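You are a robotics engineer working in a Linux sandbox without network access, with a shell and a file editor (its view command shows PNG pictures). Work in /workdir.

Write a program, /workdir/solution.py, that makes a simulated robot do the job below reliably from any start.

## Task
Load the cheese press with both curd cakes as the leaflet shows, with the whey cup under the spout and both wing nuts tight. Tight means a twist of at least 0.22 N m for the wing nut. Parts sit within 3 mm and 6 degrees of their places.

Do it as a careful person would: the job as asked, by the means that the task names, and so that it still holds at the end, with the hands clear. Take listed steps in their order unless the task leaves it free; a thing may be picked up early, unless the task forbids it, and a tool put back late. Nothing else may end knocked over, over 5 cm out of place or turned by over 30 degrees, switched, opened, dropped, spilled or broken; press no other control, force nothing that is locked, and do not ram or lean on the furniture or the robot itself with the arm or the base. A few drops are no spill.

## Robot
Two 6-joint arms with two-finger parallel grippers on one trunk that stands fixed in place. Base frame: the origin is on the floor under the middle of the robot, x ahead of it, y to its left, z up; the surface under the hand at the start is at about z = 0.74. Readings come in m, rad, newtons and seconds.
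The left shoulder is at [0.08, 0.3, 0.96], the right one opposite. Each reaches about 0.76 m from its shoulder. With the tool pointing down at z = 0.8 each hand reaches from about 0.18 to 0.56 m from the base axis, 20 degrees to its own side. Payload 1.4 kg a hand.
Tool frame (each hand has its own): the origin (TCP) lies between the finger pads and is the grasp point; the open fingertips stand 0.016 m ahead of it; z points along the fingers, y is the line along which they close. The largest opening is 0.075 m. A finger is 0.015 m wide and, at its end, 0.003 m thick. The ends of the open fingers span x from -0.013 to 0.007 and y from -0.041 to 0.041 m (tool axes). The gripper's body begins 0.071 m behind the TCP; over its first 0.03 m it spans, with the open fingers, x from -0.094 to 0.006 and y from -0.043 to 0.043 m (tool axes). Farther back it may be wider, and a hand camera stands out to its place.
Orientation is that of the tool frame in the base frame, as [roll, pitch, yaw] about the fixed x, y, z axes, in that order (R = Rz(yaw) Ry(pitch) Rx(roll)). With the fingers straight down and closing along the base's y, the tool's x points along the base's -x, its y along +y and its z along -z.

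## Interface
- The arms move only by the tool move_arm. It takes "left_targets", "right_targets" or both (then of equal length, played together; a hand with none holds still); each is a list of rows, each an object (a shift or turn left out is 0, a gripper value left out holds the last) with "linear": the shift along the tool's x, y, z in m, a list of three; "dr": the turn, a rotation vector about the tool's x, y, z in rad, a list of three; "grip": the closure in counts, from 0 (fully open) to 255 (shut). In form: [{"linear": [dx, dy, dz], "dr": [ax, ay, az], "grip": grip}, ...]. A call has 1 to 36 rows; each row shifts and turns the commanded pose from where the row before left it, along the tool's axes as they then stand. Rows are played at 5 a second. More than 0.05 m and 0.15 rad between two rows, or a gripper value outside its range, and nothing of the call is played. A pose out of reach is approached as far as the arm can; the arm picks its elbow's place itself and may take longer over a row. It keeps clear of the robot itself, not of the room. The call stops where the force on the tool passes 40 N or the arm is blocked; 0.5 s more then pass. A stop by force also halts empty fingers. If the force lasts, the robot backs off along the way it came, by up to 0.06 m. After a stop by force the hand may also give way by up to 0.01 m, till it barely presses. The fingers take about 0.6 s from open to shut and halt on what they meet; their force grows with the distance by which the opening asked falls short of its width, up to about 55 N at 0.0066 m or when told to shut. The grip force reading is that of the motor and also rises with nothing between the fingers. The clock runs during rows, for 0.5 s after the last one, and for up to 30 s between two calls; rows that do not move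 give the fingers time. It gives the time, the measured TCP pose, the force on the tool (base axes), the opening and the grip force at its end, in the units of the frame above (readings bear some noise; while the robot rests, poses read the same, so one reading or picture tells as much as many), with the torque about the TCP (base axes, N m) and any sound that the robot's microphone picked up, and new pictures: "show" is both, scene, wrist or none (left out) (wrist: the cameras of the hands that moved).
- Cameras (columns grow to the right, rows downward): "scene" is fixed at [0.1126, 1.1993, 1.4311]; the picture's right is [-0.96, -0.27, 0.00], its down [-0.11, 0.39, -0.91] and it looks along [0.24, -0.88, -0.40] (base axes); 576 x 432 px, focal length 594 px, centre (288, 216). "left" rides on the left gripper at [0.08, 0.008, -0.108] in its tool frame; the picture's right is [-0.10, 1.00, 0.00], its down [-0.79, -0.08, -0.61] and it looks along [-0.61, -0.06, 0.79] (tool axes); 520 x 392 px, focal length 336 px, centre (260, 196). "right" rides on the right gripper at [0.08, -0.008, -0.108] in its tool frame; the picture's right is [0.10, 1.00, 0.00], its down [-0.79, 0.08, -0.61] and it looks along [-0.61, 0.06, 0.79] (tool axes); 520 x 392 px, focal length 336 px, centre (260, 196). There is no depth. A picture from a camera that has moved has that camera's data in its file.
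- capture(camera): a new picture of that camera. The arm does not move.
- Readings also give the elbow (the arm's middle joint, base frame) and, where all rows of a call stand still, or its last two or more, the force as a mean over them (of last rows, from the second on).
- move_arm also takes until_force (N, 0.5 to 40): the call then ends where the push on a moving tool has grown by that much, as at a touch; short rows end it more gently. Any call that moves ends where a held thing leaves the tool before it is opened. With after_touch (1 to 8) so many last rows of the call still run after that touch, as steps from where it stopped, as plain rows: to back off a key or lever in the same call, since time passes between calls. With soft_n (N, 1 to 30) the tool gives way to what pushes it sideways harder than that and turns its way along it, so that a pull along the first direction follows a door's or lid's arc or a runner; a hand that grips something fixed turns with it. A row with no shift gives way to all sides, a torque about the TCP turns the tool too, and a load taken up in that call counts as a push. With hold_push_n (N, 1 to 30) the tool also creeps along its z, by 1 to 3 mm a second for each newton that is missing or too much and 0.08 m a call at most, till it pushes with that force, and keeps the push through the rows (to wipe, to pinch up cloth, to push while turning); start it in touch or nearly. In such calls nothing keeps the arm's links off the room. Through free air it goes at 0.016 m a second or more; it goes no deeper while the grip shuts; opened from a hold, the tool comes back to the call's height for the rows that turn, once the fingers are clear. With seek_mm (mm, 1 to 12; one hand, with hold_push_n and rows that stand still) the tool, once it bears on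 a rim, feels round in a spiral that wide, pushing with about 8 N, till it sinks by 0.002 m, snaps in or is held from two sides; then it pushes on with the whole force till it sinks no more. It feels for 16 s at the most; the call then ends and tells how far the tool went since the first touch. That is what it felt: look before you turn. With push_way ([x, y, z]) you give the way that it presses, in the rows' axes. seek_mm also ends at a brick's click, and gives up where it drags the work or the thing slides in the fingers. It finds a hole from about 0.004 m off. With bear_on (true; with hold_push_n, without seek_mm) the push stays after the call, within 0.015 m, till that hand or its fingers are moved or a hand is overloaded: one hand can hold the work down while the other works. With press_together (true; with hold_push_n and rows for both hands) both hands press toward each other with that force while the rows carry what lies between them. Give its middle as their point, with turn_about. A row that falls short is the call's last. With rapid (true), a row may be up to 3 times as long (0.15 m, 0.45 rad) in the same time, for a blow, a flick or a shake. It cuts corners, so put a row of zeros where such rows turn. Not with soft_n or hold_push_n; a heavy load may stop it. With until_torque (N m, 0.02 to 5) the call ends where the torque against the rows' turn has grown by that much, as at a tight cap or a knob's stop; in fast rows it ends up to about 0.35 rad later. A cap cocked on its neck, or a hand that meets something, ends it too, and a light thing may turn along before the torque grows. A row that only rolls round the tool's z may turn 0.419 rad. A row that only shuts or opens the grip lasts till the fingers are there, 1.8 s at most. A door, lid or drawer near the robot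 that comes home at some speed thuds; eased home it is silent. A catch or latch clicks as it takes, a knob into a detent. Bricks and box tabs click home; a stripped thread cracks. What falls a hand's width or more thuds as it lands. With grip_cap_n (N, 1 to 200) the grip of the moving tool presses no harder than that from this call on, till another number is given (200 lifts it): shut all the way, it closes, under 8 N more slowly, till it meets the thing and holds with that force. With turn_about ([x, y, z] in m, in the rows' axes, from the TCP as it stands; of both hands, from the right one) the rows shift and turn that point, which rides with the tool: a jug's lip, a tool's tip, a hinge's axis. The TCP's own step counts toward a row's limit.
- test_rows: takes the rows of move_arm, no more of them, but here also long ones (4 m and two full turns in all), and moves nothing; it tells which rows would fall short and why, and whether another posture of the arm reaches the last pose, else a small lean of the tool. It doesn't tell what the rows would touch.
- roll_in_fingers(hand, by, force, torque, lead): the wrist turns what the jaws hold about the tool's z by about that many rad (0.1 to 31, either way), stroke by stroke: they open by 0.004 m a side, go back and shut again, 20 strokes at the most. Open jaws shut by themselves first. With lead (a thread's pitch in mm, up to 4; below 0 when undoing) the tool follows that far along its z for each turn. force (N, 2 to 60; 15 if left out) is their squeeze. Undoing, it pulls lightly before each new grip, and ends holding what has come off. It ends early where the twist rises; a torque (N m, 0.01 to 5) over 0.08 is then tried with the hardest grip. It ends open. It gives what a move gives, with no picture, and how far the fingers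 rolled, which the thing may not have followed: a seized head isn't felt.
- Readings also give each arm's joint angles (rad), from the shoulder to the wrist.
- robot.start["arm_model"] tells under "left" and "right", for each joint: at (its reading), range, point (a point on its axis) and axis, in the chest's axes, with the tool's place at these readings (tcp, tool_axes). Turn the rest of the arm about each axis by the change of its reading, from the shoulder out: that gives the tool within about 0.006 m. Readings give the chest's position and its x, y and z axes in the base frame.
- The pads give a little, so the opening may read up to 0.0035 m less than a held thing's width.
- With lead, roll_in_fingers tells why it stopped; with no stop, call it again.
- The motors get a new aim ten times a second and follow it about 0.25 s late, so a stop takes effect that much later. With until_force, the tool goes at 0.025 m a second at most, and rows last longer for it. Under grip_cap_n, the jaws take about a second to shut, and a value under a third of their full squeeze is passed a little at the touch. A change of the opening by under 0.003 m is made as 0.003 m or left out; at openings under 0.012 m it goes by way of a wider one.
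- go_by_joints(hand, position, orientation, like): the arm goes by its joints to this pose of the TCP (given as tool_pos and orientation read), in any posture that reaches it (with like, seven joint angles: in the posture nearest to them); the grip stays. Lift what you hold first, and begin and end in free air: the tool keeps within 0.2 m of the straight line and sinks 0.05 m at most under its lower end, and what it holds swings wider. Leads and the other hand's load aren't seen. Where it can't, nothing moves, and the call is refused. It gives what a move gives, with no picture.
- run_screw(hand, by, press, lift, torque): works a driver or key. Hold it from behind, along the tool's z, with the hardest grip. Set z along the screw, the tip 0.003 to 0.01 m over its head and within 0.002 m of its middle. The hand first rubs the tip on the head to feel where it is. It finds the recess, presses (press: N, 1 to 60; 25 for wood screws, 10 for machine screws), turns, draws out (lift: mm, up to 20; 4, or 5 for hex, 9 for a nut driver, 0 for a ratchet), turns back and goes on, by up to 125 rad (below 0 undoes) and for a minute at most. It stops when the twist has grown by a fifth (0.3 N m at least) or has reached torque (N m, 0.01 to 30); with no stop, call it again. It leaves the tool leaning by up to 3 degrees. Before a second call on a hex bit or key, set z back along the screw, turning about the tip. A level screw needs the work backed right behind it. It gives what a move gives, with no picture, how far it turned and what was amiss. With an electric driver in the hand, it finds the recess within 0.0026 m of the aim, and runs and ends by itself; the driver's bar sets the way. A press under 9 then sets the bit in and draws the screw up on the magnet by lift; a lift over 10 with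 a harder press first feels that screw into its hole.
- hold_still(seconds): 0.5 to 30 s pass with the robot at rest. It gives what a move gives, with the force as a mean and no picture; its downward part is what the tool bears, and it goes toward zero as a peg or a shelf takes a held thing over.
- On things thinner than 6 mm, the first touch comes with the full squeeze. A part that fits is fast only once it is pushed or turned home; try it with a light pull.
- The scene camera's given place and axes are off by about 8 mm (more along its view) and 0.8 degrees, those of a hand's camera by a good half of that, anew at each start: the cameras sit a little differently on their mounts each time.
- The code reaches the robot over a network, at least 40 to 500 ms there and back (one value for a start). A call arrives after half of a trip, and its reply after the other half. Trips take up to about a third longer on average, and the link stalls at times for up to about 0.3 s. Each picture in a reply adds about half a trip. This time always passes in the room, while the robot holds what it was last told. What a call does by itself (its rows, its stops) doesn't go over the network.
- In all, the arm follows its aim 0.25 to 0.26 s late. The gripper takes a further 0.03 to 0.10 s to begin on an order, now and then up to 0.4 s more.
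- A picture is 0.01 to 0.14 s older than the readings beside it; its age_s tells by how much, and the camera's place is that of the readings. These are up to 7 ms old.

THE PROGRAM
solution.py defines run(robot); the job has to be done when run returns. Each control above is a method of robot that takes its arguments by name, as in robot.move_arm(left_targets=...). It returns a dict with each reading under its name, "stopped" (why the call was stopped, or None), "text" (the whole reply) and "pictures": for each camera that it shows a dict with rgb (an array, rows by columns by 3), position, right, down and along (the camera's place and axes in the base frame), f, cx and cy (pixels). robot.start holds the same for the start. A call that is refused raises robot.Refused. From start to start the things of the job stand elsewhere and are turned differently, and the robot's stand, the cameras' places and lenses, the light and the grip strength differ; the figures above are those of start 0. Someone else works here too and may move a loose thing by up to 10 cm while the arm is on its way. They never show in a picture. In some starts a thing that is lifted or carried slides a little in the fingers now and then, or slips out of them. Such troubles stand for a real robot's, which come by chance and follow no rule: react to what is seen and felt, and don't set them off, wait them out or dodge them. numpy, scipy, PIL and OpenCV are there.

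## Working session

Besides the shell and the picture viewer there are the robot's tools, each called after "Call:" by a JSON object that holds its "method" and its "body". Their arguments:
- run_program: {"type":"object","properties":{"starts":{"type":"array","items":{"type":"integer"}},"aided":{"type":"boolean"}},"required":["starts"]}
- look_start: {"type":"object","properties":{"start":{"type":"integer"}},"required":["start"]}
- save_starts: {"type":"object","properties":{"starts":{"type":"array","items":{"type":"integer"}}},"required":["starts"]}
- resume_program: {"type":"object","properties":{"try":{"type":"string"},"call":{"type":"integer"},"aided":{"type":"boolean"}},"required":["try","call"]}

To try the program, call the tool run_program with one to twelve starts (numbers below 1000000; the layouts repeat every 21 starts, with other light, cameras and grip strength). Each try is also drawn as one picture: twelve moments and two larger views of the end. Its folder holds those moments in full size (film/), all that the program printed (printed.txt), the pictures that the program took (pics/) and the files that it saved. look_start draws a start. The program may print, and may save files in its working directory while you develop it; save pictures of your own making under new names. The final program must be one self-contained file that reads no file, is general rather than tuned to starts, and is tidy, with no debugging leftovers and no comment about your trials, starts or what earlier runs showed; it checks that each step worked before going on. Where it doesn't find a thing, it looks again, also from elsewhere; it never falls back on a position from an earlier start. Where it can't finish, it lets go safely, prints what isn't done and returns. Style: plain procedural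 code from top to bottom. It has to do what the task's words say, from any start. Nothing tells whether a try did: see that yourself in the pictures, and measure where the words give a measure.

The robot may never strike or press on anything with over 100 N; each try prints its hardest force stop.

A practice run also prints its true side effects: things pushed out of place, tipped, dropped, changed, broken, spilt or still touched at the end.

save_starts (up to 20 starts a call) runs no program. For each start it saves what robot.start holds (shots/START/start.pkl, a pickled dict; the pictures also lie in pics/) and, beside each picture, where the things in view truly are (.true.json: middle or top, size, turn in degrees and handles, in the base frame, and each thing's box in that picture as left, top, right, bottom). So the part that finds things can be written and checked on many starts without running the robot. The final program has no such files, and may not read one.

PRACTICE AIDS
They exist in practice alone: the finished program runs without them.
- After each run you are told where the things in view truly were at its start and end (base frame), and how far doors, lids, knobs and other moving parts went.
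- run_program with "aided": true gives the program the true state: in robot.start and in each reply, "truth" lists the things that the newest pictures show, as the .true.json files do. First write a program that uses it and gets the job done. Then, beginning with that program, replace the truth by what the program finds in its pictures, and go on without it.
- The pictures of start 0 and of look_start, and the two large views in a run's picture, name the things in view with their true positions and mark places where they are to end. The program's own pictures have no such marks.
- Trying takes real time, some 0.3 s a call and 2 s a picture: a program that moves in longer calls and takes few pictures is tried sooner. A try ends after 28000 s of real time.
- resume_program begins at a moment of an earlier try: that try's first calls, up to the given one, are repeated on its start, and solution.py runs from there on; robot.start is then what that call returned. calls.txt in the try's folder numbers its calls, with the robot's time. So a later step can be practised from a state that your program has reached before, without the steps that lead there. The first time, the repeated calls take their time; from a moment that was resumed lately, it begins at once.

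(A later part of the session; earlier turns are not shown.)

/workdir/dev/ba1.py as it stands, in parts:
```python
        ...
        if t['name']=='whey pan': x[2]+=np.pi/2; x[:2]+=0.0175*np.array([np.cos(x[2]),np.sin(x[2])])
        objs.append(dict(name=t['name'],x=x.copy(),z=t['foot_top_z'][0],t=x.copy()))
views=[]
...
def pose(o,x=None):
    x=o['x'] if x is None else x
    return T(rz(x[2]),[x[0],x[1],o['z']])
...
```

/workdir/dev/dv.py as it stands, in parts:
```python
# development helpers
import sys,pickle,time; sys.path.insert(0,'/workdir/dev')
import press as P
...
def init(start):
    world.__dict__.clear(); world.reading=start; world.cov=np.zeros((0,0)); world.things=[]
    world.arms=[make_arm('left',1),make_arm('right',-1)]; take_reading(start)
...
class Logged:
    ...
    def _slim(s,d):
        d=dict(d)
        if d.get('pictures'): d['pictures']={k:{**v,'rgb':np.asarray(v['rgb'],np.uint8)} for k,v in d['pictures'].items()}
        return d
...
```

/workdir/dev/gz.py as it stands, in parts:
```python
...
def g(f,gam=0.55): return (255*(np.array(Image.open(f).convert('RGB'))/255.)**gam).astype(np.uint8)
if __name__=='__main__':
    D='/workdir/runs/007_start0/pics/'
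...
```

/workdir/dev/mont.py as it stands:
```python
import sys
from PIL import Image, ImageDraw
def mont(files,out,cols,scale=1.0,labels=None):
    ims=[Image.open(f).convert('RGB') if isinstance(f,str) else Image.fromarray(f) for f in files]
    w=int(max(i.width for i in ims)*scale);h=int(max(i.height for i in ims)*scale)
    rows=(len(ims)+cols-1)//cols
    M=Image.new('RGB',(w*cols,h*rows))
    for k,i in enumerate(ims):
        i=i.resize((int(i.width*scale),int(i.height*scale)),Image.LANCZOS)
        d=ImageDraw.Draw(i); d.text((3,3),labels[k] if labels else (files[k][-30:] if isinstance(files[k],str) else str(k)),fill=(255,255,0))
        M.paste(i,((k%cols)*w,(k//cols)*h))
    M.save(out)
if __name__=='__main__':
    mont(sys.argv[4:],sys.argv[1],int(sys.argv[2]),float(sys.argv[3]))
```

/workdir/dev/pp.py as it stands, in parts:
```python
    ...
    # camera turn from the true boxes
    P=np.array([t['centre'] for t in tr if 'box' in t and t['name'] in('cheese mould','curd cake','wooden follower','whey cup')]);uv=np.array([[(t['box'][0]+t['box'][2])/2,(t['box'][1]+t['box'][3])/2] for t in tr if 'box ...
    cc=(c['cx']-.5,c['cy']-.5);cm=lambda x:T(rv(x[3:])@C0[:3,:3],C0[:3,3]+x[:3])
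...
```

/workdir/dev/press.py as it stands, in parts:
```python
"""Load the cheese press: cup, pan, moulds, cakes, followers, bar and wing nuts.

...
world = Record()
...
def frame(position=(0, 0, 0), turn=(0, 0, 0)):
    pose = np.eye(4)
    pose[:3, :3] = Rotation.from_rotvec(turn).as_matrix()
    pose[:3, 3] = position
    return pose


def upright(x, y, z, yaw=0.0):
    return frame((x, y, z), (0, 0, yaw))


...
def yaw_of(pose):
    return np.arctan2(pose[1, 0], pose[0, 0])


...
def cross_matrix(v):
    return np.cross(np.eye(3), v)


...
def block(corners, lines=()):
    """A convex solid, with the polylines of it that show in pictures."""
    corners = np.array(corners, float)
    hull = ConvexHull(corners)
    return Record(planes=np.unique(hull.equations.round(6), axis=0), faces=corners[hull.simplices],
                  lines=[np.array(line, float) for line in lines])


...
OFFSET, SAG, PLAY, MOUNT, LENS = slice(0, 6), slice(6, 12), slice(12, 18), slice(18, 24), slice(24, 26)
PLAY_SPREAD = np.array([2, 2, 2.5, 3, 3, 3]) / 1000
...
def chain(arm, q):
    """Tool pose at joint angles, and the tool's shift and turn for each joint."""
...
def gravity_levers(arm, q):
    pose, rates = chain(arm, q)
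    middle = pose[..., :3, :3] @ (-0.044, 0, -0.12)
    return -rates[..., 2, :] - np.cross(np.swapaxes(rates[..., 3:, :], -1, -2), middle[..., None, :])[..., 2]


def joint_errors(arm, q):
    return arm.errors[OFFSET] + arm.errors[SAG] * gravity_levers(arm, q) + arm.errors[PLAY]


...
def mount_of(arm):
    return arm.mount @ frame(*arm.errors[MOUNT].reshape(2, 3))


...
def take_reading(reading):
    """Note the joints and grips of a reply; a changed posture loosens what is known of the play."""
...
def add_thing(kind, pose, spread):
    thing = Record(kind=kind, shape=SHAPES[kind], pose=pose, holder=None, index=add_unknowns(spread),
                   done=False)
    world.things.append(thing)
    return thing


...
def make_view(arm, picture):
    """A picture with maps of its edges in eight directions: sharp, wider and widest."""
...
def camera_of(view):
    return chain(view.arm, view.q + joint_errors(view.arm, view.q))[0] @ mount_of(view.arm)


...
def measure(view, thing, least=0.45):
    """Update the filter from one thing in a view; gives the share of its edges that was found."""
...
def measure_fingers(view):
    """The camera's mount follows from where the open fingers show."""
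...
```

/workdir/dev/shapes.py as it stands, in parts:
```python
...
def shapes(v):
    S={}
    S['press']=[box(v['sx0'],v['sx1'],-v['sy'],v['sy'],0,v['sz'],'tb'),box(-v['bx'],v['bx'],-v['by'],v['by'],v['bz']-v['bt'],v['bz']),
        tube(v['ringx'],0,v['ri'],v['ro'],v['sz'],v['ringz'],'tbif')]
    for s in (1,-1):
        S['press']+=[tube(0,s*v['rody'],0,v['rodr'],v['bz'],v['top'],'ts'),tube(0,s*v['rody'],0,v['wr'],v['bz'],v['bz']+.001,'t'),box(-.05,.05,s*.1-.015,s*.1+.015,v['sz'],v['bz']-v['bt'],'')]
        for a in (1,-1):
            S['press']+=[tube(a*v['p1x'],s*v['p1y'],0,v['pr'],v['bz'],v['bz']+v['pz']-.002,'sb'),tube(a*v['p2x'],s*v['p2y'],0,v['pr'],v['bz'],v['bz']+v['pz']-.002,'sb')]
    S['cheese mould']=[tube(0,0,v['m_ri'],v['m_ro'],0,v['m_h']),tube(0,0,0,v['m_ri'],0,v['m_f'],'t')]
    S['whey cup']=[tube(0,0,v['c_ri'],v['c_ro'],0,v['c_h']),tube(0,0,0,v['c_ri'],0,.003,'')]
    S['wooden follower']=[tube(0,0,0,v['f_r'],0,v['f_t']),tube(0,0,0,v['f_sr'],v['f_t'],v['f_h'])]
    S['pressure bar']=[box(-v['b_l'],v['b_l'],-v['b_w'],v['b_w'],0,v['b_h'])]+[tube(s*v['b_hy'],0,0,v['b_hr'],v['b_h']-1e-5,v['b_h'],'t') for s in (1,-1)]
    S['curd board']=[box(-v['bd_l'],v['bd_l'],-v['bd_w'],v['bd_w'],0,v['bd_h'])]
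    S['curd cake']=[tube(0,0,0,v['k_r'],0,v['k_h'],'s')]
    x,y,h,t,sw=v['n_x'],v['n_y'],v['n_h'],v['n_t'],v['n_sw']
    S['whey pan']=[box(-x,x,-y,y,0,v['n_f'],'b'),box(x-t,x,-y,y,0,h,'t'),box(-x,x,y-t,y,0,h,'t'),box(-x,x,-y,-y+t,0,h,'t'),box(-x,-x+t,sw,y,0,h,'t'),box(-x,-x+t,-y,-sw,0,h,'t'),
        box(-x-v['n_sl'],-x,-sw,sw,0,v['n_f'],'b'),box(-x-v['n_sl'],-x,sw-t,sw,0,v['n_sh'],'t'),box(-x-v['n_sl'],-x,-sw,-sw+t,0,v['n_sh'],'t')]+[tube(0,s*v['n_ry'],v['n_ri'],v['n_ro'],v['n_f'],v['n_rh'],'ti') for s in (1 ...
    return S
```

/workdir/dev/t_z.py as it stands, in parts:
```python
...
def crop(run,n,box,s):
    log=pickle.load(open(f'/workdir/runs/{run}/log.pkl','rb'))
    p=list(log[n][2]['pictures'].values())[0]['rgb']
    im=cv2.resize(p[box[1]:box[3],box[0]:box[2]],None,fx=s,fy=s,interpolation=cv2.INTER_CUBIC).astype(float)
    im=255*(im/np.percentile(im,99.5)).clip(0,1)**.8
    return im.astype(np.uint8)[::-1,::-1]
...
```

```bash
cd /workdir; cat > dev/t_rep.py <<'E'
import sys,pickle; sys.path.insert(0,'/workdir/dev')
from dv import *
NAMES={'whey pan':'pan','cheese mould':'mould','curd cake':'cake','wooden follower':'follower','pressure bar':'bar','whey cup':'cup','wing nut':'nut','curd board':'board'}
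def true_pose(t):
    k=NAMES[t['name']];yaw=np.radians(t['yaw']+90*(k=='pan'));p=upright(*t['centre'][:2],t['foot_top_z'][0],yaw)
    return k,(p@frame((0.0155,0,0)) if k=='pan' else p)
def replay(run):
    log=pickle.load(open(f'/workdir/runs/{run}/log.pkl','rb'));ck=pickle.load(open(f'/workdir/runs/{run}/ck_found.pkl','rb'))
    init(log[0][2])
    add_thing('press',ck['things'][0].pose,np.array([.01,.01,1e-4,1e-4,1e-4,.02]))
    for t in log[0][2]['truth']:
        k,p=true_pose(t);add_thing(k,p,np.array([.0004,.0004,1e-4,1e-4,1e-4,.005])*((3,3,1,1,1,1) if k=='pan' else 1))
    for a in world.arms: world.cov[a.index[LENS],a.index[LENS]]=1e-10
    out=[]
    for rnd in range(2):
      if rnd: P.PLAY_SPREAD[:]=0.008
      way={a.name:np.zeros(6) for a in world.arms}
      for n,(m,kw,r) in enumerate(log):
        q0={a.name:a.q.copy() for a in world.arms};take_reading(r)
        for a in world.arms:
            d=a.q-q0[a.name];way[a.name]=np.clip(way[a.name]+d,-.02,.02)
        if m=='capture':
            arm=world.arms[kw['camera']=='right'];v=make_view(arm,r['pictures'][arm.name]);measure_fingers(v)
            order=sorted(world.things,key=lambda t:t.kind in('cake','cup','nut'))
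            sh={}
            for t in order:
                if t.kind not in('cake','cup','nut') or 0: sh[t.kind]=measure(v,t,.6)
            if rnd:
                T=np.zeros((6,len(world.cov)));T[:,arm.index[:18]]=np.hstack([np.eye(6),np.diag(gravity_levers(arm,arm.q)),np.eye(6)])
                out.append(dict(n=n,arm=arm.name,q=arm.q.copy(),err=joint_errors(arm,arm.q),cov=T@world.cov@T.T,way=way[arm.name].copy(),lev=gravity_levers(arm,arm.q),cam=camera_of(v),mount=mount_of(arm)))
    P.PLAY_SPREAD[:]=np.array([2, 2, 2.5, 3, 3, 3]) / 1000
    print(run,'press',world.things[0].pose[:3,3]*1e3,yaw_of(world.things[0].pose));[print(a.errors*1e3) for a in world.arms]
    pickle.dump((out,[(t.kind,t.pose) for t in world.things]),open(f'/workdir/dev/rep_{run}.pkl','wb'))
if __name__=='__main__': replay(sys.argv[1])
E
export OMP_NUM_THREADS=1; (python3 dev/t_rep.py 010_start1; python3 dev/t_rep.py 010_start14) & python3 dev/t_rep.py 010_start2; wait
```

```text
Traceback (most recent call last):
  File "/workdir/dev/t_rep.py", line 34, in <module>
    if __name__=='__main__': replay(sys.argv[1])
                             ~~~~~~^^^^^^^^^^^^^
  File "/workdir/dev/t_rep.py", line 19, in replay
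    q0={a.name:a.q.copy() for a in world.arms};take_reading(r)
                                               ~~~~~~~~~~~~^^^
  File "/workdir/dev/press.py", line 369, in take_reading
    q = np.array(reading[arm.name + '_joint angles'])[JOINTS]
                 ~~~~~~~^^^^^^^^^^^^^^^^^^^^^^^^^^^^
KeyError: 'left_joint angles'
Traceback (most recent call last):
  File "/workdir/dev/t_rep.py", line 34, in <module>
    if __name__=='__main__': replay(sys.argv[1])
                             ~~~~~~^^^^^^^^^^^^^
  File "/workdir/dev/t_rep.py", line 19, in replay
    q0={a.name:a.q.copy() for a in world.arms};take_reading(r)
                                               ~~~~~~~~~~~~^^^
  File "/workdir/dev/press.py", line 369, in take_reading
    q = np.array(reading[arm.name + '_joint angles'])[JOINTS]
                 ~~~~~~~^^^^^^^^^^^^^^^^^^^^^^^^^^^^
KeyError: 'left_joint angles'
Traceback (most recent call last):
  File "/workdir/dev/t_rep.py", line 34, in <module>
    if __name__=='__main__': replay(sys.argv[1])
                             ~~~~~~^^^^^^^^^^^^^
  File "/workdir/dev/t_rep.py", line 19, in replay
    q0={a.name:a.q.copy() for a in world.arms};take_reading(r)
                                               ~~~~~~~~~~~~^^^
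  File "/workdir/dev/press.py", line 369, in take_reading
    q = np.array(reading[arm.name + '_joint angles'])[JOINTS]
                 ~~~~~~~^^^^^^^^^^^^^^^^^^^^^^^^^^^^
KeyError: 'left_joint angles'
```

```bash
cd /workdir; sed -i "s/q0={a.name:a.q.copy() for a in world.arms};take_reading(r)/q0={a.name:a.q.copy() for a in world.arms};m=='capture' or take_reading(r)/" dev/t_rep.py
export OMP_NUM_THREADS=1; time ((python3 dev/t_rep.py 010_start1; python3 dev/t_rep.py 010_start14) & python3 dev/t_rep.py 010_start2; wait)
```

```text
010_start2 press [537.64  50.23 740.17] -0.0005701659447965319
[ 16.63 -17.62  18.18 -19.26  18.42 -90.23   0.    14.19  -6.09  27.82 -15.36   0.    -5.8   -6.24   8.44  -2.3   -2.44   1.39  -2.03   0.56   5.6   10.72   0.26   1.27
  -0.     0.  ]
[  5.35   6.55 -11.89  12.17  13.93 -18.89   0.    -3.73  17.92  34.42 -59.17   0.    -0.51  -0.66   0.53   0.4   -1.4    0.96   6.45   2.42  -2.02   6.84  -6.02  -0.14
   0.    -0.  ]
010_start1 press [536.57   0.34 740.32] 2.915178948951429e-05
[  0.07  23.13 -30.22  27.4    1.97 -27.1    0.   -17.25  44.51  20.56 -45.66   0.     0.99   0.07  -0.15   0.61  -6.13   9.24  -2.43   0.13   4.93   0.84   1.9   -0.13
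  -0.     0.  ]
[ -5.07  38.16 -45.1   48.61 -13.68 -48.66   0.   -27.17  37.85  41.77 -78.73   0.     3.73   1.87   1.53   1.49  -1.63   1.93   1.29   1.18  -0.05   6.67   2.47  -7.92
   0.     0.  ]
010_start14 press [589.56  -0.5  739.81] 0.003682320207264527
[ -3.95 -22.2    7.53 -22.6  -22.38 -34.78   0.    27.03  23.02  14.11 -63.69   0.    -1.05  -2.73   1.88  -0.81  -5.92   0.47  -0.12   2.27  -0.57   0.35   3.21  -1.73
  -0.     0.  ]
[ 20.97 -68.61  46.91 -78.15  29.11 -27.52   0.    74.     1.73   8.69 -24.91   0.    -6.71  -2.79   1.22  -1.5   -1.21  -2.57   4.16  -1.52   4.28  -0.39  -6.     4.21
  -0.    -0.  ]
real	0m34.688s
user	0m50.863s
sys	0m0.460s
```

```bash
cd /workdir; cat > dev/t_err.py <<'E'
import sys,pickle; sys.path.insert(0,'/workdir/dev')
from dv import *
runs=['010_start1','010_start2','010_start14']
data={}
for r in runs:
    for o in pickle.load(open(f'/workdir/dev/rep_{r}.pkl','rb'))[0]: data.setdefault((r,o['arm']),[]).append(o)
def fit(feats,name,show=True):
    tot=0;N=0
    for key,obs in data.items():
        A=[];b=[]
        for o in obs:
            if np.sqrt(np.diag(o['cov'])).max()>0.0075: continue
            cols=[]
            for f,js in feats:
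                for j in js:
                    c=np.zeros(6);c[j]=f(o)[j];cols.append(c)
            W=np.linalg.cholesky(inv(o['cov']+1e-6*np.eye(6))).T
            A.append(W@np.array(cols).T);b.append(W@o['err'])
        n=len(A);A=np.vstack(A);b=np.concatenate(b)
        x=np.linalg.solve(A.T@A+np.eye(A.shape[1])/.05**2,A.T@b);res=A@x-b
        if show: print(key,n,'chi',np.sqrt(np.mean(res**2)).round(2),x*1e3)
        tot+=(res**2).sum();N+=len(res)-len(x)
    print(name,np.sqrt(tot/N))
one=(lambda o:np.ones(6),range(6));sag=(lambda o:o['lev'],range(1,5));way=(lambda o:np.clip(o['way']/.004,-1,1),range(6));sc=(lambda o:o['q']-(0,.4,1.5,.6,1.57,0),range(6))
sg=(lambda o:np.tanh(o['lev']/.01),range(3,6))
fit([one,sag],'sag');fit([one,sag,way],'sag+way');fit([one,sag,sc],'sag+scale');fit([one,sag,sg],'sag+sgn',0);fit([one,sag,way,sc],'all',0)
for key in list(data)[:2]:
  for o in data[key]: print(o['n'],o['q'],(o['err']*1e3).round(),(np.sqrt(np.diag(o['cov']))*1e3).round(1),np.sign(o['way']))
E
python3 dev/t_err.py
```

```text
('010_start1', 'left') 17 chi 2.48 [   0.25   25.38  -54.25   29.55    2.35  -27.54  -21.46  127.2    -5.04 -171.84]
('010_start1', 'right') 22 chi 3.11 [  -3.61   42.78  -55.45   46.3   -11.82  -47.46  -41.16   72.06  119.44 -342.51]
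('010_start2', 'left') 18 chi 1.32 [ 16.75 -18.94  17.97 -18.01  18.88 -89.96  17.44  -7.23  34.24 -62.37]
('010_start2', 'right') 22 chi 2.4 [   5.62    4.67  -12.27    8.77   15.08  -18.7    -0.58   21.56  103.2  -263.42]
('010_start14', 'left') 18 chi 1.74 [  -4.93  -21.89   -3.63  -22.74  -22.96  -36.23   24.03   66.72   23.   -196.11]
('010_start14', 'right') 21 chi 2.75 [ 14.77 -86.32  75.79 -80.27  22.95 -32.23 114.35 -88.18  53.88 103.34]
sag 2.525042746690272
('010_start1', 'left') 17 chi 2.43 [   0.09   24.47  -47.31   29.17    2.14  -28.01  -19.44  104.64  -27.66 -160.17   -0.11   -0.47    0.19   -2.05   -0.47   -2.3 ]
('010_start1', 'right') 22 chi 3.05 [  -4.46   40.22  -53.04   46.29  -12.27  -48.34  -34.33   63.39  119.7  -308.89   -1.9    -0.5     0.73    0.71   -0.88   -1.88]
('010_start2', 'left') 18 chi 1.29 [ 16.75 -19.51  20.43 -18.29  18.95 -90.1   19.07 -15.49  36.38 -74.48  -0.22  -0.58  -0.14  -0.07  -0.87  -1.26]
('010_start2', 'right') 22 chi 2.34 [   5.14    3.37   -8.34    8.91   14.76  -19.36    4.33    5.8   110.05 -226.19   -0.9    -1.73    0.43    0.5    -0.17   -1.31]
('010_start14', 'left') 18 chi 1.66 [  -4.84  -23.31    0.7   -24.01  -22.83  -36.28   28.12   52.75   58.84 -156.8    -1.03   -1.36   -0.98    1.09   -0.01   -1.09]
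('010_start14', 'right') 21 chi 2.55 [ 16.62 -83.41  71.28 -80.76  23.28 -32.19 103.99 -68.03  69.07  -2.19   3.48   1.77  -0.6    0.95  -0.66  -1.06]
sag+way 2.5070101628218255
('010_start1', 'left') 17 chi 1.94 [  2.23  -1.35 -40.14  23.16   2.75 -26.89  50.51  75.67  85.6    4.29 -13.12 -17.59   1.33   6.89   2.49 -10.58]
('010_start1', 'right') 22 chi 2.27 [ -2.44   9.41 -46.52  49.09 -12.25 -48.94  47.98  38.64  33.41   8.44 -16.76 -21.51   1.23  -3.27   5.85 -11.04]
('010_start2', 'left') 18 chi 1.19 [ 16.73 -42.59  31.23 -21.49  19.02 -89.44  82.   -58.41 103.34   4.31   2.67 -15.17   1.69   4.62   5.08  -1.32]
('010_start2', 'right') 22 chi 1.82 [  6.55 -61.26   5.16  11.72  14.75 -20.32 178.88 -45.1   35.82   0.74  -9.48 -46.23   0.18  -3.92   5.07 -10.07]
('010_start14', 'left') 18 chi 1.57 [ -5.16 -47.82  10.91 -23.17 -23.11 -35.86  92.38  20.2   23.59   6.78   3.32 -21.03  -5.56  -2.54  13.52  -2.25]
('010_start14', 'right') 21 chi 2.12 [ 14.32 -64.27  67.97 -75.82  23.82 -31.06  51.95 -54.95 -22.01  -1.9   15.56  15.57  -1.88  -5.14   3.34   2.99]
sag+scale 2.015285635702167
sag+sgn 2.535563020455796
all 2.0304570258236727
1 [ 0.01  0.46  1.64  1.03  1.57 -0.01] [  2.  17. -23.  26.   2. -26.] [1.4 1.9 3.  2.8 1.8 2.6] [ 1.  1. -1.  1.  1.  1.]
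4 [0.72 0.46 1.16 1.3  1.68 0.44] [ -3.  19. -18.  32.  10. -33.] [1.4 2.6 4.6 3.3 1.6 2.6] [ 1.  1. -1. -1.  1.  1.]
6 [0.61 0.38 1.35 1.22 1.55 0.01] [ -9.  22. -17.  28.   5. -33.] [1.5 2.5 4.2 3.3 1.7 2.6] [-1. -1.  1. -1. -1. -1.]
8 [ 0.22  0.38  1.32  1.17  1.31 -0.73] [ -4.  17. -19.  33.   5. -26.] [1.2 2.7 4.2 3.1 1.6 2.3] [-1. -1. -1. -1. -1. -1.]
10 [0.85 0.18 1.78 0.55 1.96 0.55] [ -6.  23. -17.  30.   5. -39.] [1.9 2.1 4.  3.9 2.6 2.8] [ 1. -1.  1. -1.  1.  1.]
12 [ 0.47 -0.05  2.08  0.42  1.52 -0.32] [ -6.  22. -13.  25.   1. -35.] [1.9 2.4 3.5 3.5 2.6 2.4] [-1. -1.  1. -1. -1. -1.]
14 [0.29 0.03 1.75 1.33 1.57 0.03] [ -6.  22. -17.  24.   4. -29.] [2.4 2.8 4.  3.3 1.7 3.4] [-1.  1. -1.  1.  1.  1.]
16 [0.14 0.68 0.91 1.29 1.58 0.13] [ -1.  16. -20.  31.   2. -27.] [1.9 3.3 5.7 3.7 2.5 3.1] [-1.  1. -1. -1.  1.  1.]
18 [-0.27  0.69  0.92  1.31  1.56  0.02] [  1.  15. -21.  30.  -0. -28.] [2.8 3.8 6.1 4.5 3.7 4.2] [-1.  1. -1. -1. -1. -1.]
20 [-0.45  0.15  1.65  1.32  1.57  0.04] [  7.  19. -19.  23.  -9. -27.] [3.2 3.6 4.4 3.6 2.7 3.5] [-1. -1.  1.  1.  1. -1.]
22 [-0.06  0.35  1.4   1.31  1.56  0.03] [  3.  15. -20.  27.   1. -24.] [1.7 2.5 4.2 3.4 1.8 2.6] [ 1.  1. -1. -1. -1. -1.]
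64 [-0.04 -0.14  2.47  0.23  1.55  0.02] [  2.  22. -16.  21.   3. -29.] [2.8 2.7 3.  3.9 3.1 3.4] [ 1. -1.  1. -1. -1. -1.]
66 [ 0.15 -0.16  2.47  0.26  2.04  0.67] [  2.  10.  -8.  24.   2. -28.] [2.6 2.3 2.2 3.8 3.2 3.2] [ 1. -1.  1.  1.  1.  1.]
92 [-0.07  0.78  1.49  0.3   1.52 -0.03] [  4.  16. -22.  29.   1. -18.] [1.2 1.8 3.6 3.7 2.9 2.6] [-1.  1. -1.  1. -1. -1.]
94 [0.02 0.57 1.86 0.09 1.95 0.52] [  3.  18. -20.  30.   5. -23.] [1.7 1.9 3.  4.1 3.5 3.5] [ 1. -1.  1. -1.  1.  1.]
99 [-0.35  0.38  2.02  0.15  1.56  0.02] [  2.  15. -18.  29.  -8. -22.] [3.  4.7 4.6 6.  4.4 4.8] [-1. -1.  1.  1. -1. -1.]
101 [-0.24  0.36  2.13  0.06  2.    0.6 ] [  1.  17. -19.  29.  -1. -25.] [7.4 7.6 7.7 7.8 7.6 7.7] [ 1. -1.  1. -1.  1.  1.]
103 [-0.47  0.41  2.1   0.04  1.13 -0.56] [  1.  17. -19.  29.  -5. -18.] [3.2 5.3 5.6 5.8 3.8 3.8] [-1.  1. -1. -1. -1. -1.]
24 [ 0.    0.46  1.64  1.02  1.59 -0.01] [ -2.  28. -43.  51. -14. -49.] [1.8 2.3 4.  3.7 2.1 3.1] [ 1. -1. -1.  1. -1. -1.]
27 [0.73 0.46 1.16 1.3  1.67 0.44] [-10.  32. -37.  50.  -4. -59.] [1.8 3.1 5.4 3.7 1.9 2.9] [ 1.  1. -1. -1.  1.  1.]
29 [0.62 0.37 1.36 1.22 1.58 0.04] [-11.  33. -38.  51.  -5. -56.] [1.6 2.4 4.1 3.1 1.6 2.7] [-1. -1.  1. -1. -1. -1.]
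31 [ 0.22  0.39  1.29  1.16  1.33 -0.71] [ -6.  32. -42.  55.  -9. -48.] [1.2 2.8 4.3 3.1 1.6 2.3] [-1. -1. -1. -1. -1. -1.]
33 [0.86 0.18 1.78 0.55 1.98 0.56] [-16.  33. -32.  50.  -9. -59.] [1.9 1.9 3.4 3.3 2.6 2.8] [ 1. -1.  1. -1.  1.  1.]
35 [ 0.47 -0.05  2.07  0.41  1.52 -0.32] [-11.  32. -27.  46. -14. -59.] [1.9 2.3 3.4 3.4 2.6 2.4] [-1. -1.  1. -1. -1. -1.]
37 [0.31 0.04 1.74 1.31 1.58 0.05] [ -7.  33. -37.  46.  -9. -52.] [2.2 3.1 4.6 3.6 1.3 3.3] [-1.  1. -1.  1.  1.  1.]
39 [0.15 0.68 0.91 1.28 1.61 0.15] [ -4.  28. -41.  51. -14. -51.] [1.6 3.2 5.6 3.7 2.2 2.7] [-1.  1. -1. -1.  1.  1.]
41 [-0.25  0.68  0.93  1.3   1.58  0.04] [ -2.  28. -41.  49. -20. -46.] [3.2 3.7 6.1 4.2 4.1 3.4] [-1.  1.  1.  1. -1. -1.]
43 [-0.44  0.16  1.64  1.29  1.59  0.05] [  4.  32. -40.  50. -23. -43.] [3.4 4.4 5.5 4.6 2.9 4.3] [-1. -1.  1.  1.  1. -1.]
45 [-0.05  0.35  1.41  1.3   1.58  0.04] [ -3.  32. -43.  49. -16. -47.] [2.3 3.  4.8 3.7 2.1 3.4] [ 1.  1. -1.  1. -1. -1.]
50 [ 0.36 -0.07  2.37  0.25  1.58  0.05] [-14.  29. -26.  43. -14. -56.] [1.9 1.8 2.9 3.7 2.1 2.7] [ 1. -1.  1. -1. -1. -1.]
52 [ 0.22  0.04  2.5   0.01  1.15 -0.56] [ -7.  29. -31.  53.  -9. -51.] [1.6 2.2 2.8 3.8 2.1 2.5] [-1.  1.  1. -1. -1. -1.]
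54 [ 0.54 -0.12  2.35  0.31  2.05  0.68] [-12.  34. -31.  43.  -7. -54.] [2.3 3.5 3.7 4.1 3.  3.7] [ 1. -1. -1.  1.  1.  1.]
71 [0.19 0.53 1.75 0.26 1.58 0.05] [ -9.  27. -40.  57. -13. -52.] [1.1 1.6 3.1 3.5 2.3 2.3] [-1.  1. -1. -1. -1. -1.]
73 [ 0.1   0.55  1.82  0.16  1.15 -0.52] [ -4.  26. -40.  60. -10. -47.] [0.8 1.7 3.  3.5 1.7 1.9] [-1.  1.  1. -1. -1. -1.]
83 [-0.22  0.39  2.09  0.06  1.56  0.01] [  0.  27. -35.  53. -18. -42.] [1.6 1.9 3.2 4.4 2.8 2.2] [-1. -1.  1. -1.  1.  1.]
85 [-0.34  0.42  2.15 -0.02  1.12 -0.58] [ -1.  28. -36.  52. -22. -39.] [1.1 1.8 2.7 3.6 1.9 2.1] [-1.  1.  1. -1. -1. -1.]
111 [-0.58 -0.17  2.43  0.28  1.59  0.05] [ -0.  31. -30.  55. -25. -38.] [4.  5.6 4.6 6.6 4.9 3.5] [-1. -1.  1.  1.  1.  1.]
113 [-0.76 -0.23  2.41  0.35  1.12 -0.59] [  9.  31. -29.  47. -17. -29.] [2.6 4.9 4.7 4.9 2.6 3. ] [-1. -1.  1.  1. -1. -1.]
115 [-0.41  0.11  2.63 -0.17  2.05  0.68] [ -3.  32. -36.  50. -13. -46.] [8.  8.1 8.3 8.1 8.  8.1] [ 1.  1.  1. -1.  1.  1.]
125 [-0.38  0.55  1.87  0.12  1.58  0.04] [  1.  24. -33.  53. -18. -40.] [3.8 3.7 5.9 5.1 6.7 2.3] [ 1.  1. -1.  1. -1. -1.]
127 [-0.48  0.56  1.95  0.02  1.16 -0.52] [  3.  26. -38.  54. -19. -38.] [1.2 2.6 3.5 4.1 2.1 2.3] [-1.  1.  1. -1. -1. -1.]
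129 [-0.27  0.57  1.94  0.03  2.02  0.62] [ -1.  29. -34.  53. -14. -47.] [6.7 6.4 6.8 7.5 7.7 3.7] [ 1.  1.  1. -1.  1.  1.]
```

```bash
cd /workdir; cat > dev/t_err.py <<'E'
import sys,pickle; sys.path.insert(0,'/workdir/dev')
from dv import *
runs=['010_start1','010_start2','010_start14']
data={};arms={}
for r in runs:
    init(pickle.load(open(f'/workdir/runs/{r}/log.pkl','rb'))[0][2])
    for a in world.arms: arms[r,a.name]=a
    for o in pickle.load(open(f'/workdir/dev/rep_{r}.pkl','rb'))[0]: data.setdefault((r,o['arm']),[]).append(o)
def fit(feats,name,show=True):
    tot=0;N=0
    for key,obs in data.items():
        A=[];b=[]
        for o in obs:
            if np.sqrt(np.diag(o['cov'])).max()>0.0075: continue
            o['A']=arms[key]
            cols=np.hstack([f(o) for f in feats])
            W=np.linalg.cholesky(inv(o['cov']+0.3e-6*np.eye(6))).T
            A.append(W@cols);b.append(W@o['err'])
        n=len(A);A=np.vstack(A);b=np.concatenate(b)
        x=np.linalg.solve(A.T@A+np.eye(A.shape[1])/.05**2,A.T@b);res=A@x-b
        if show: print(key[0][4:],key[1][0],n,'chi',np.sqrt(np.mean(res**2)).round(2),(x*1e3).round(1))
        tot+=(res**2).sum();N+=len(res)-len(x)
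    print(name,np.sqrt(tot/N))
one=lambda o:np.eye(6);sag=lambda o:np.diag(o['lev'])[:,1:5];way=lambda o:np.diag(np.clip(o['way']/.004,-1,1));sc=lambda o:np.diag(o['q']-(0,.4,1.5,.6,1.57,0))
def base(o):
    pose,J=chain(o['A'],o['q']+o['err']);r=pose[:3,3]-o['A'].base
    return np.linalg.solve(J,np.block([[np.eye(3),-cross_matrix(r)],[np.zeros((3,3)),np.eye(3)]]))[:,:5]
def tool(o):
    pose,J=chain(o['A'],o['q']+o['err'])
    return np.linalg.solve(J,np.kron(np.eye(2),pose[:3,:3]))[:,:5]
bt=lambda o:base(o)[:,:3]
if __name__=='__main__':
  fit([one,sag],'sag',0);fit([one,sag,bt],'sag+bt');fit([one,sag,base],'sag+base');fit([one,sag,tool],'sag+tool');fit([one,sag,base,tool],'base+tool');fit([one,sag,base,way],'+way');fit([one,sag,base,sc],'+sc',0)
E
python3 dev/t_err.py
```

```text
sag 3.425688268173494
start1 l 17 chi 2.5 [  -0.2  -16.   -23.7   28.3    3.1  -27.8   23.7  114.1   -9.5 -106.1    6.7   -1.3   -1.6]
start1 r 22 chi 2.67 [  -6.5   -4.7  -10.6   41.4  -13.   -51.1   12.7   38.2   99.9 -260.2    8.4    1.6   -0.5]
start2 l 18 chi 1.33 [ 11.2 -20.5   3.1 -13.   18.  -94.6  24.1  21.5  60.2 -54.8  -1.   -2.3  -1.2]
start2 r 22 chi 2.4 [  -0.9  -12.7   -7.     2.3   13.2  -24.8    9.7   85.6   73.7 -165.4    4.     3.1    1.1]
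start14 l 18 chi 2.07 [  -8.4  -16.7  -15.5  -25.1  -23.9  -39.    23.8  107.4  -13.2 -213.4   -1.2   -1.2    1.8]
start14 r 21 chi 2.23 [  8.9 -47.2  35.4 -74.6  22.4 -35.8  76.4 -58.2  89.2  11.8  -8.1   2.3   1.1]
sag+bt 2.3970514791781055
start1 l 17 chi 1.64 [ -0.2   8.   -8.6  29.3  -1.5 -25.7  16.9  30.   49.9  55.6   5.9   0.1  -2.8   2.2 -18.5]
start1 r 22 chi 1.32 [ -5.4  25.3 -10.1  42.5 -15.4 -48.4   0.4   6.1 119.5   3.7   7.4   0.4  -1.6   0.1 -21.6]
start2 l 18 chi 1.27 [ 11.3 -14.3   3.7 -13.1  17.7 -94.2  21.3  13.4  64.4 -29.9  -1.3  -2.1  -1.3  -0.3  -4. ]
start2 r 22 chi 1.25 [  0.8  10.7   0.9   6.9   9.6 -20.6  15.8  10.3 111.5  30.7   3.    1.5  -0.4  -1.4 -20.8]
start14 l 18 chi 1.22 [ -7.6  -5.3   8.2 -23.5 -29.2 -35.5  30.1   1.   49.  -83.8  -1.2   0.2   0.5   5.1 -14.2]
start14 r 21 chi 2.22 [  8.9 -45.4  31.1 -75.4  23.5 -36.4  71.5 -39.7  82.3  11.7  -8.    2.4   1.4   1.6   0.6]
sag+base 1.6418872784261063
start1 l 17 chi 3.45 [ -1.2  26.  -63.8  33.8   2.9 -28.8 -22.8 166.4 -49.6 -74.9  -1.1  -0.8  -0.4   0.1  -3.8]
start1 r 22 chi 4.33 [  -7.    40.9  -57.9   49.5  -10.9  -50.9  -41.4   97.1   86.4 -240.7   -2.1    1.4   -0.1   -1.3   -3.6]
start2 l 18 chi 1.53 [ 13.6 -19.   16.6 -16.4  18.9 -92.9  22.3  -7.3  44.5  14.3  -0.2  -1.4  -0.3   0.8  -2.9]
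start2 r 22 chi 3.12 [ -0.1   6.9 -16.8  11.4  11.2 -24.2  -5.5  51.7  72.1 -81.5  -2.1   1.9  -0.8   2.9  -4.6]
start14 l 18 chi 2.11 [ -8.  -23.2  -5.9 -20.5 -23.3 -38.8  30.7  84.5 -23.9 -64.3  -1.4  -1.3  -0.9   0.4  -4.4]
start14 r 21 chi 3.34 [ 13.  -70.9  66.2 -76.2  23.2 -33.9 101.8 -94.5  29.7 135.5   1.5   1.2  -1.8  -0.3  -4.6]
sag+tool 3.3935487696366504
start1 l 17 chi 1.55 [  0.6  12.1  -7.5  33.5  -0.  -24.5  10.7  10.   48.   49.4   6.3  -0.2  -3.7   3.8 -17.3   0.4   0.4  -1.1   2.5  -3.2]
start1 r 22 chi 1.27 [ -5.   28.5 -11.9  39.5 -13.2 -48.   -3.7  15.8 125.   -0.7   7.4   0.3   0.5  -0.1 -21.3   0.8   0.3   1.2  -2.3  -0.5]
start2 l 18 chi 1.21 [ 10.6 -16.2   4.6  -9.3  20.2 -94.8  23.6   5.6  57.   16.8  -1.3  -2.2  -3.1  -0.1  -4.2  -0.9  -0.6  -1.    3.1  -1.1]
start2 r 22 chi 1.17 [  1.2  14.1  -0.9   7.6  11.1 -20.2   8.   15.6 101.6  49.7   3.7   1.5   1.5  -2.7 -18.2   0.9   0.4   0.4  -1.4  -3.9]
start14 l 18 chi 1.19 [ -8.   -6.4   8.1 -21.  -27.4 -35.9  31.6   0.1  42.8 -20.2  -1.2   0.3  -0.3   5.  -14.   -0.7  -0.6  -0.4   1.9  -1.7]
start14 r 21 chi 2.07 [  8.5 -51.2  27.3 -64.1  26.2 -36.7  76.1 -38.   41.1 103.5  -8.    3.   -3.3   0.7   2.9  -2.5   0.2  -2.9  -3.1  -5.5]
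base+tool 1.5931553109093683
start1 l 17 chi 1.57 [ -0.7   7.6  -6.9  27.1  -1.2 -26.7  15.   33.3  29.8  42.    5.9  -0.2  -2.3   1.5 -17.5   0.5  -0.5  -0.6  -1.4  -0.1  -1. ]
start1 r 22 chi 1.29 [ -5.6  26.3 -11.3  42.8 -15.5 -48.5   0.    8.3 108.4   8.3   7.2   0.3  -1.6   0.2 -21.8  -0.6  -0.    0.4  -0.1  -0.3  -0.2]
start2 l 18 chi 1.25 [ 11.2 -14.3   3.5 -13.4  18.  -94.5  20.7  14.9  57.7 -19.6  -1.3  -2.2  -1.2  -0.7  -3.7  -0.3  -0.2  -0.3  -0.5  -0.3  -1. ]
start2 r 22 chi 1.17 [  0.6  10.3   2.    8.    9.5 -21.   18.5   0.7 114.8   3.5   2.9   1.5  -0.6  -1.1 -21.1  -0.3  -0.7   0.3  -0.1  -1.   -0.6]
start14 l 18 chi 1.17 [ -7.1  -4.8   9.  -23.9 -28.6 -35.3  31.   -3.   62.5 -55.7  -1.2   0.3   0.5   4.4 -14.4  -0.7  -0.6  -0.3   0.5  -0.   -0.2]
start14 r 21 chi 2.12 [  8.8 -45.3  25.8 -76.8  23.2 -37.1  65.9  -9.4  65.7  -3.1  -7.8   2.6   1.8   1.1   1.3   0.6   1.8  -0.1   0.2   0.1  -1.3]
+way 1.6217160111021347
+sc 1.5365929390333324
```

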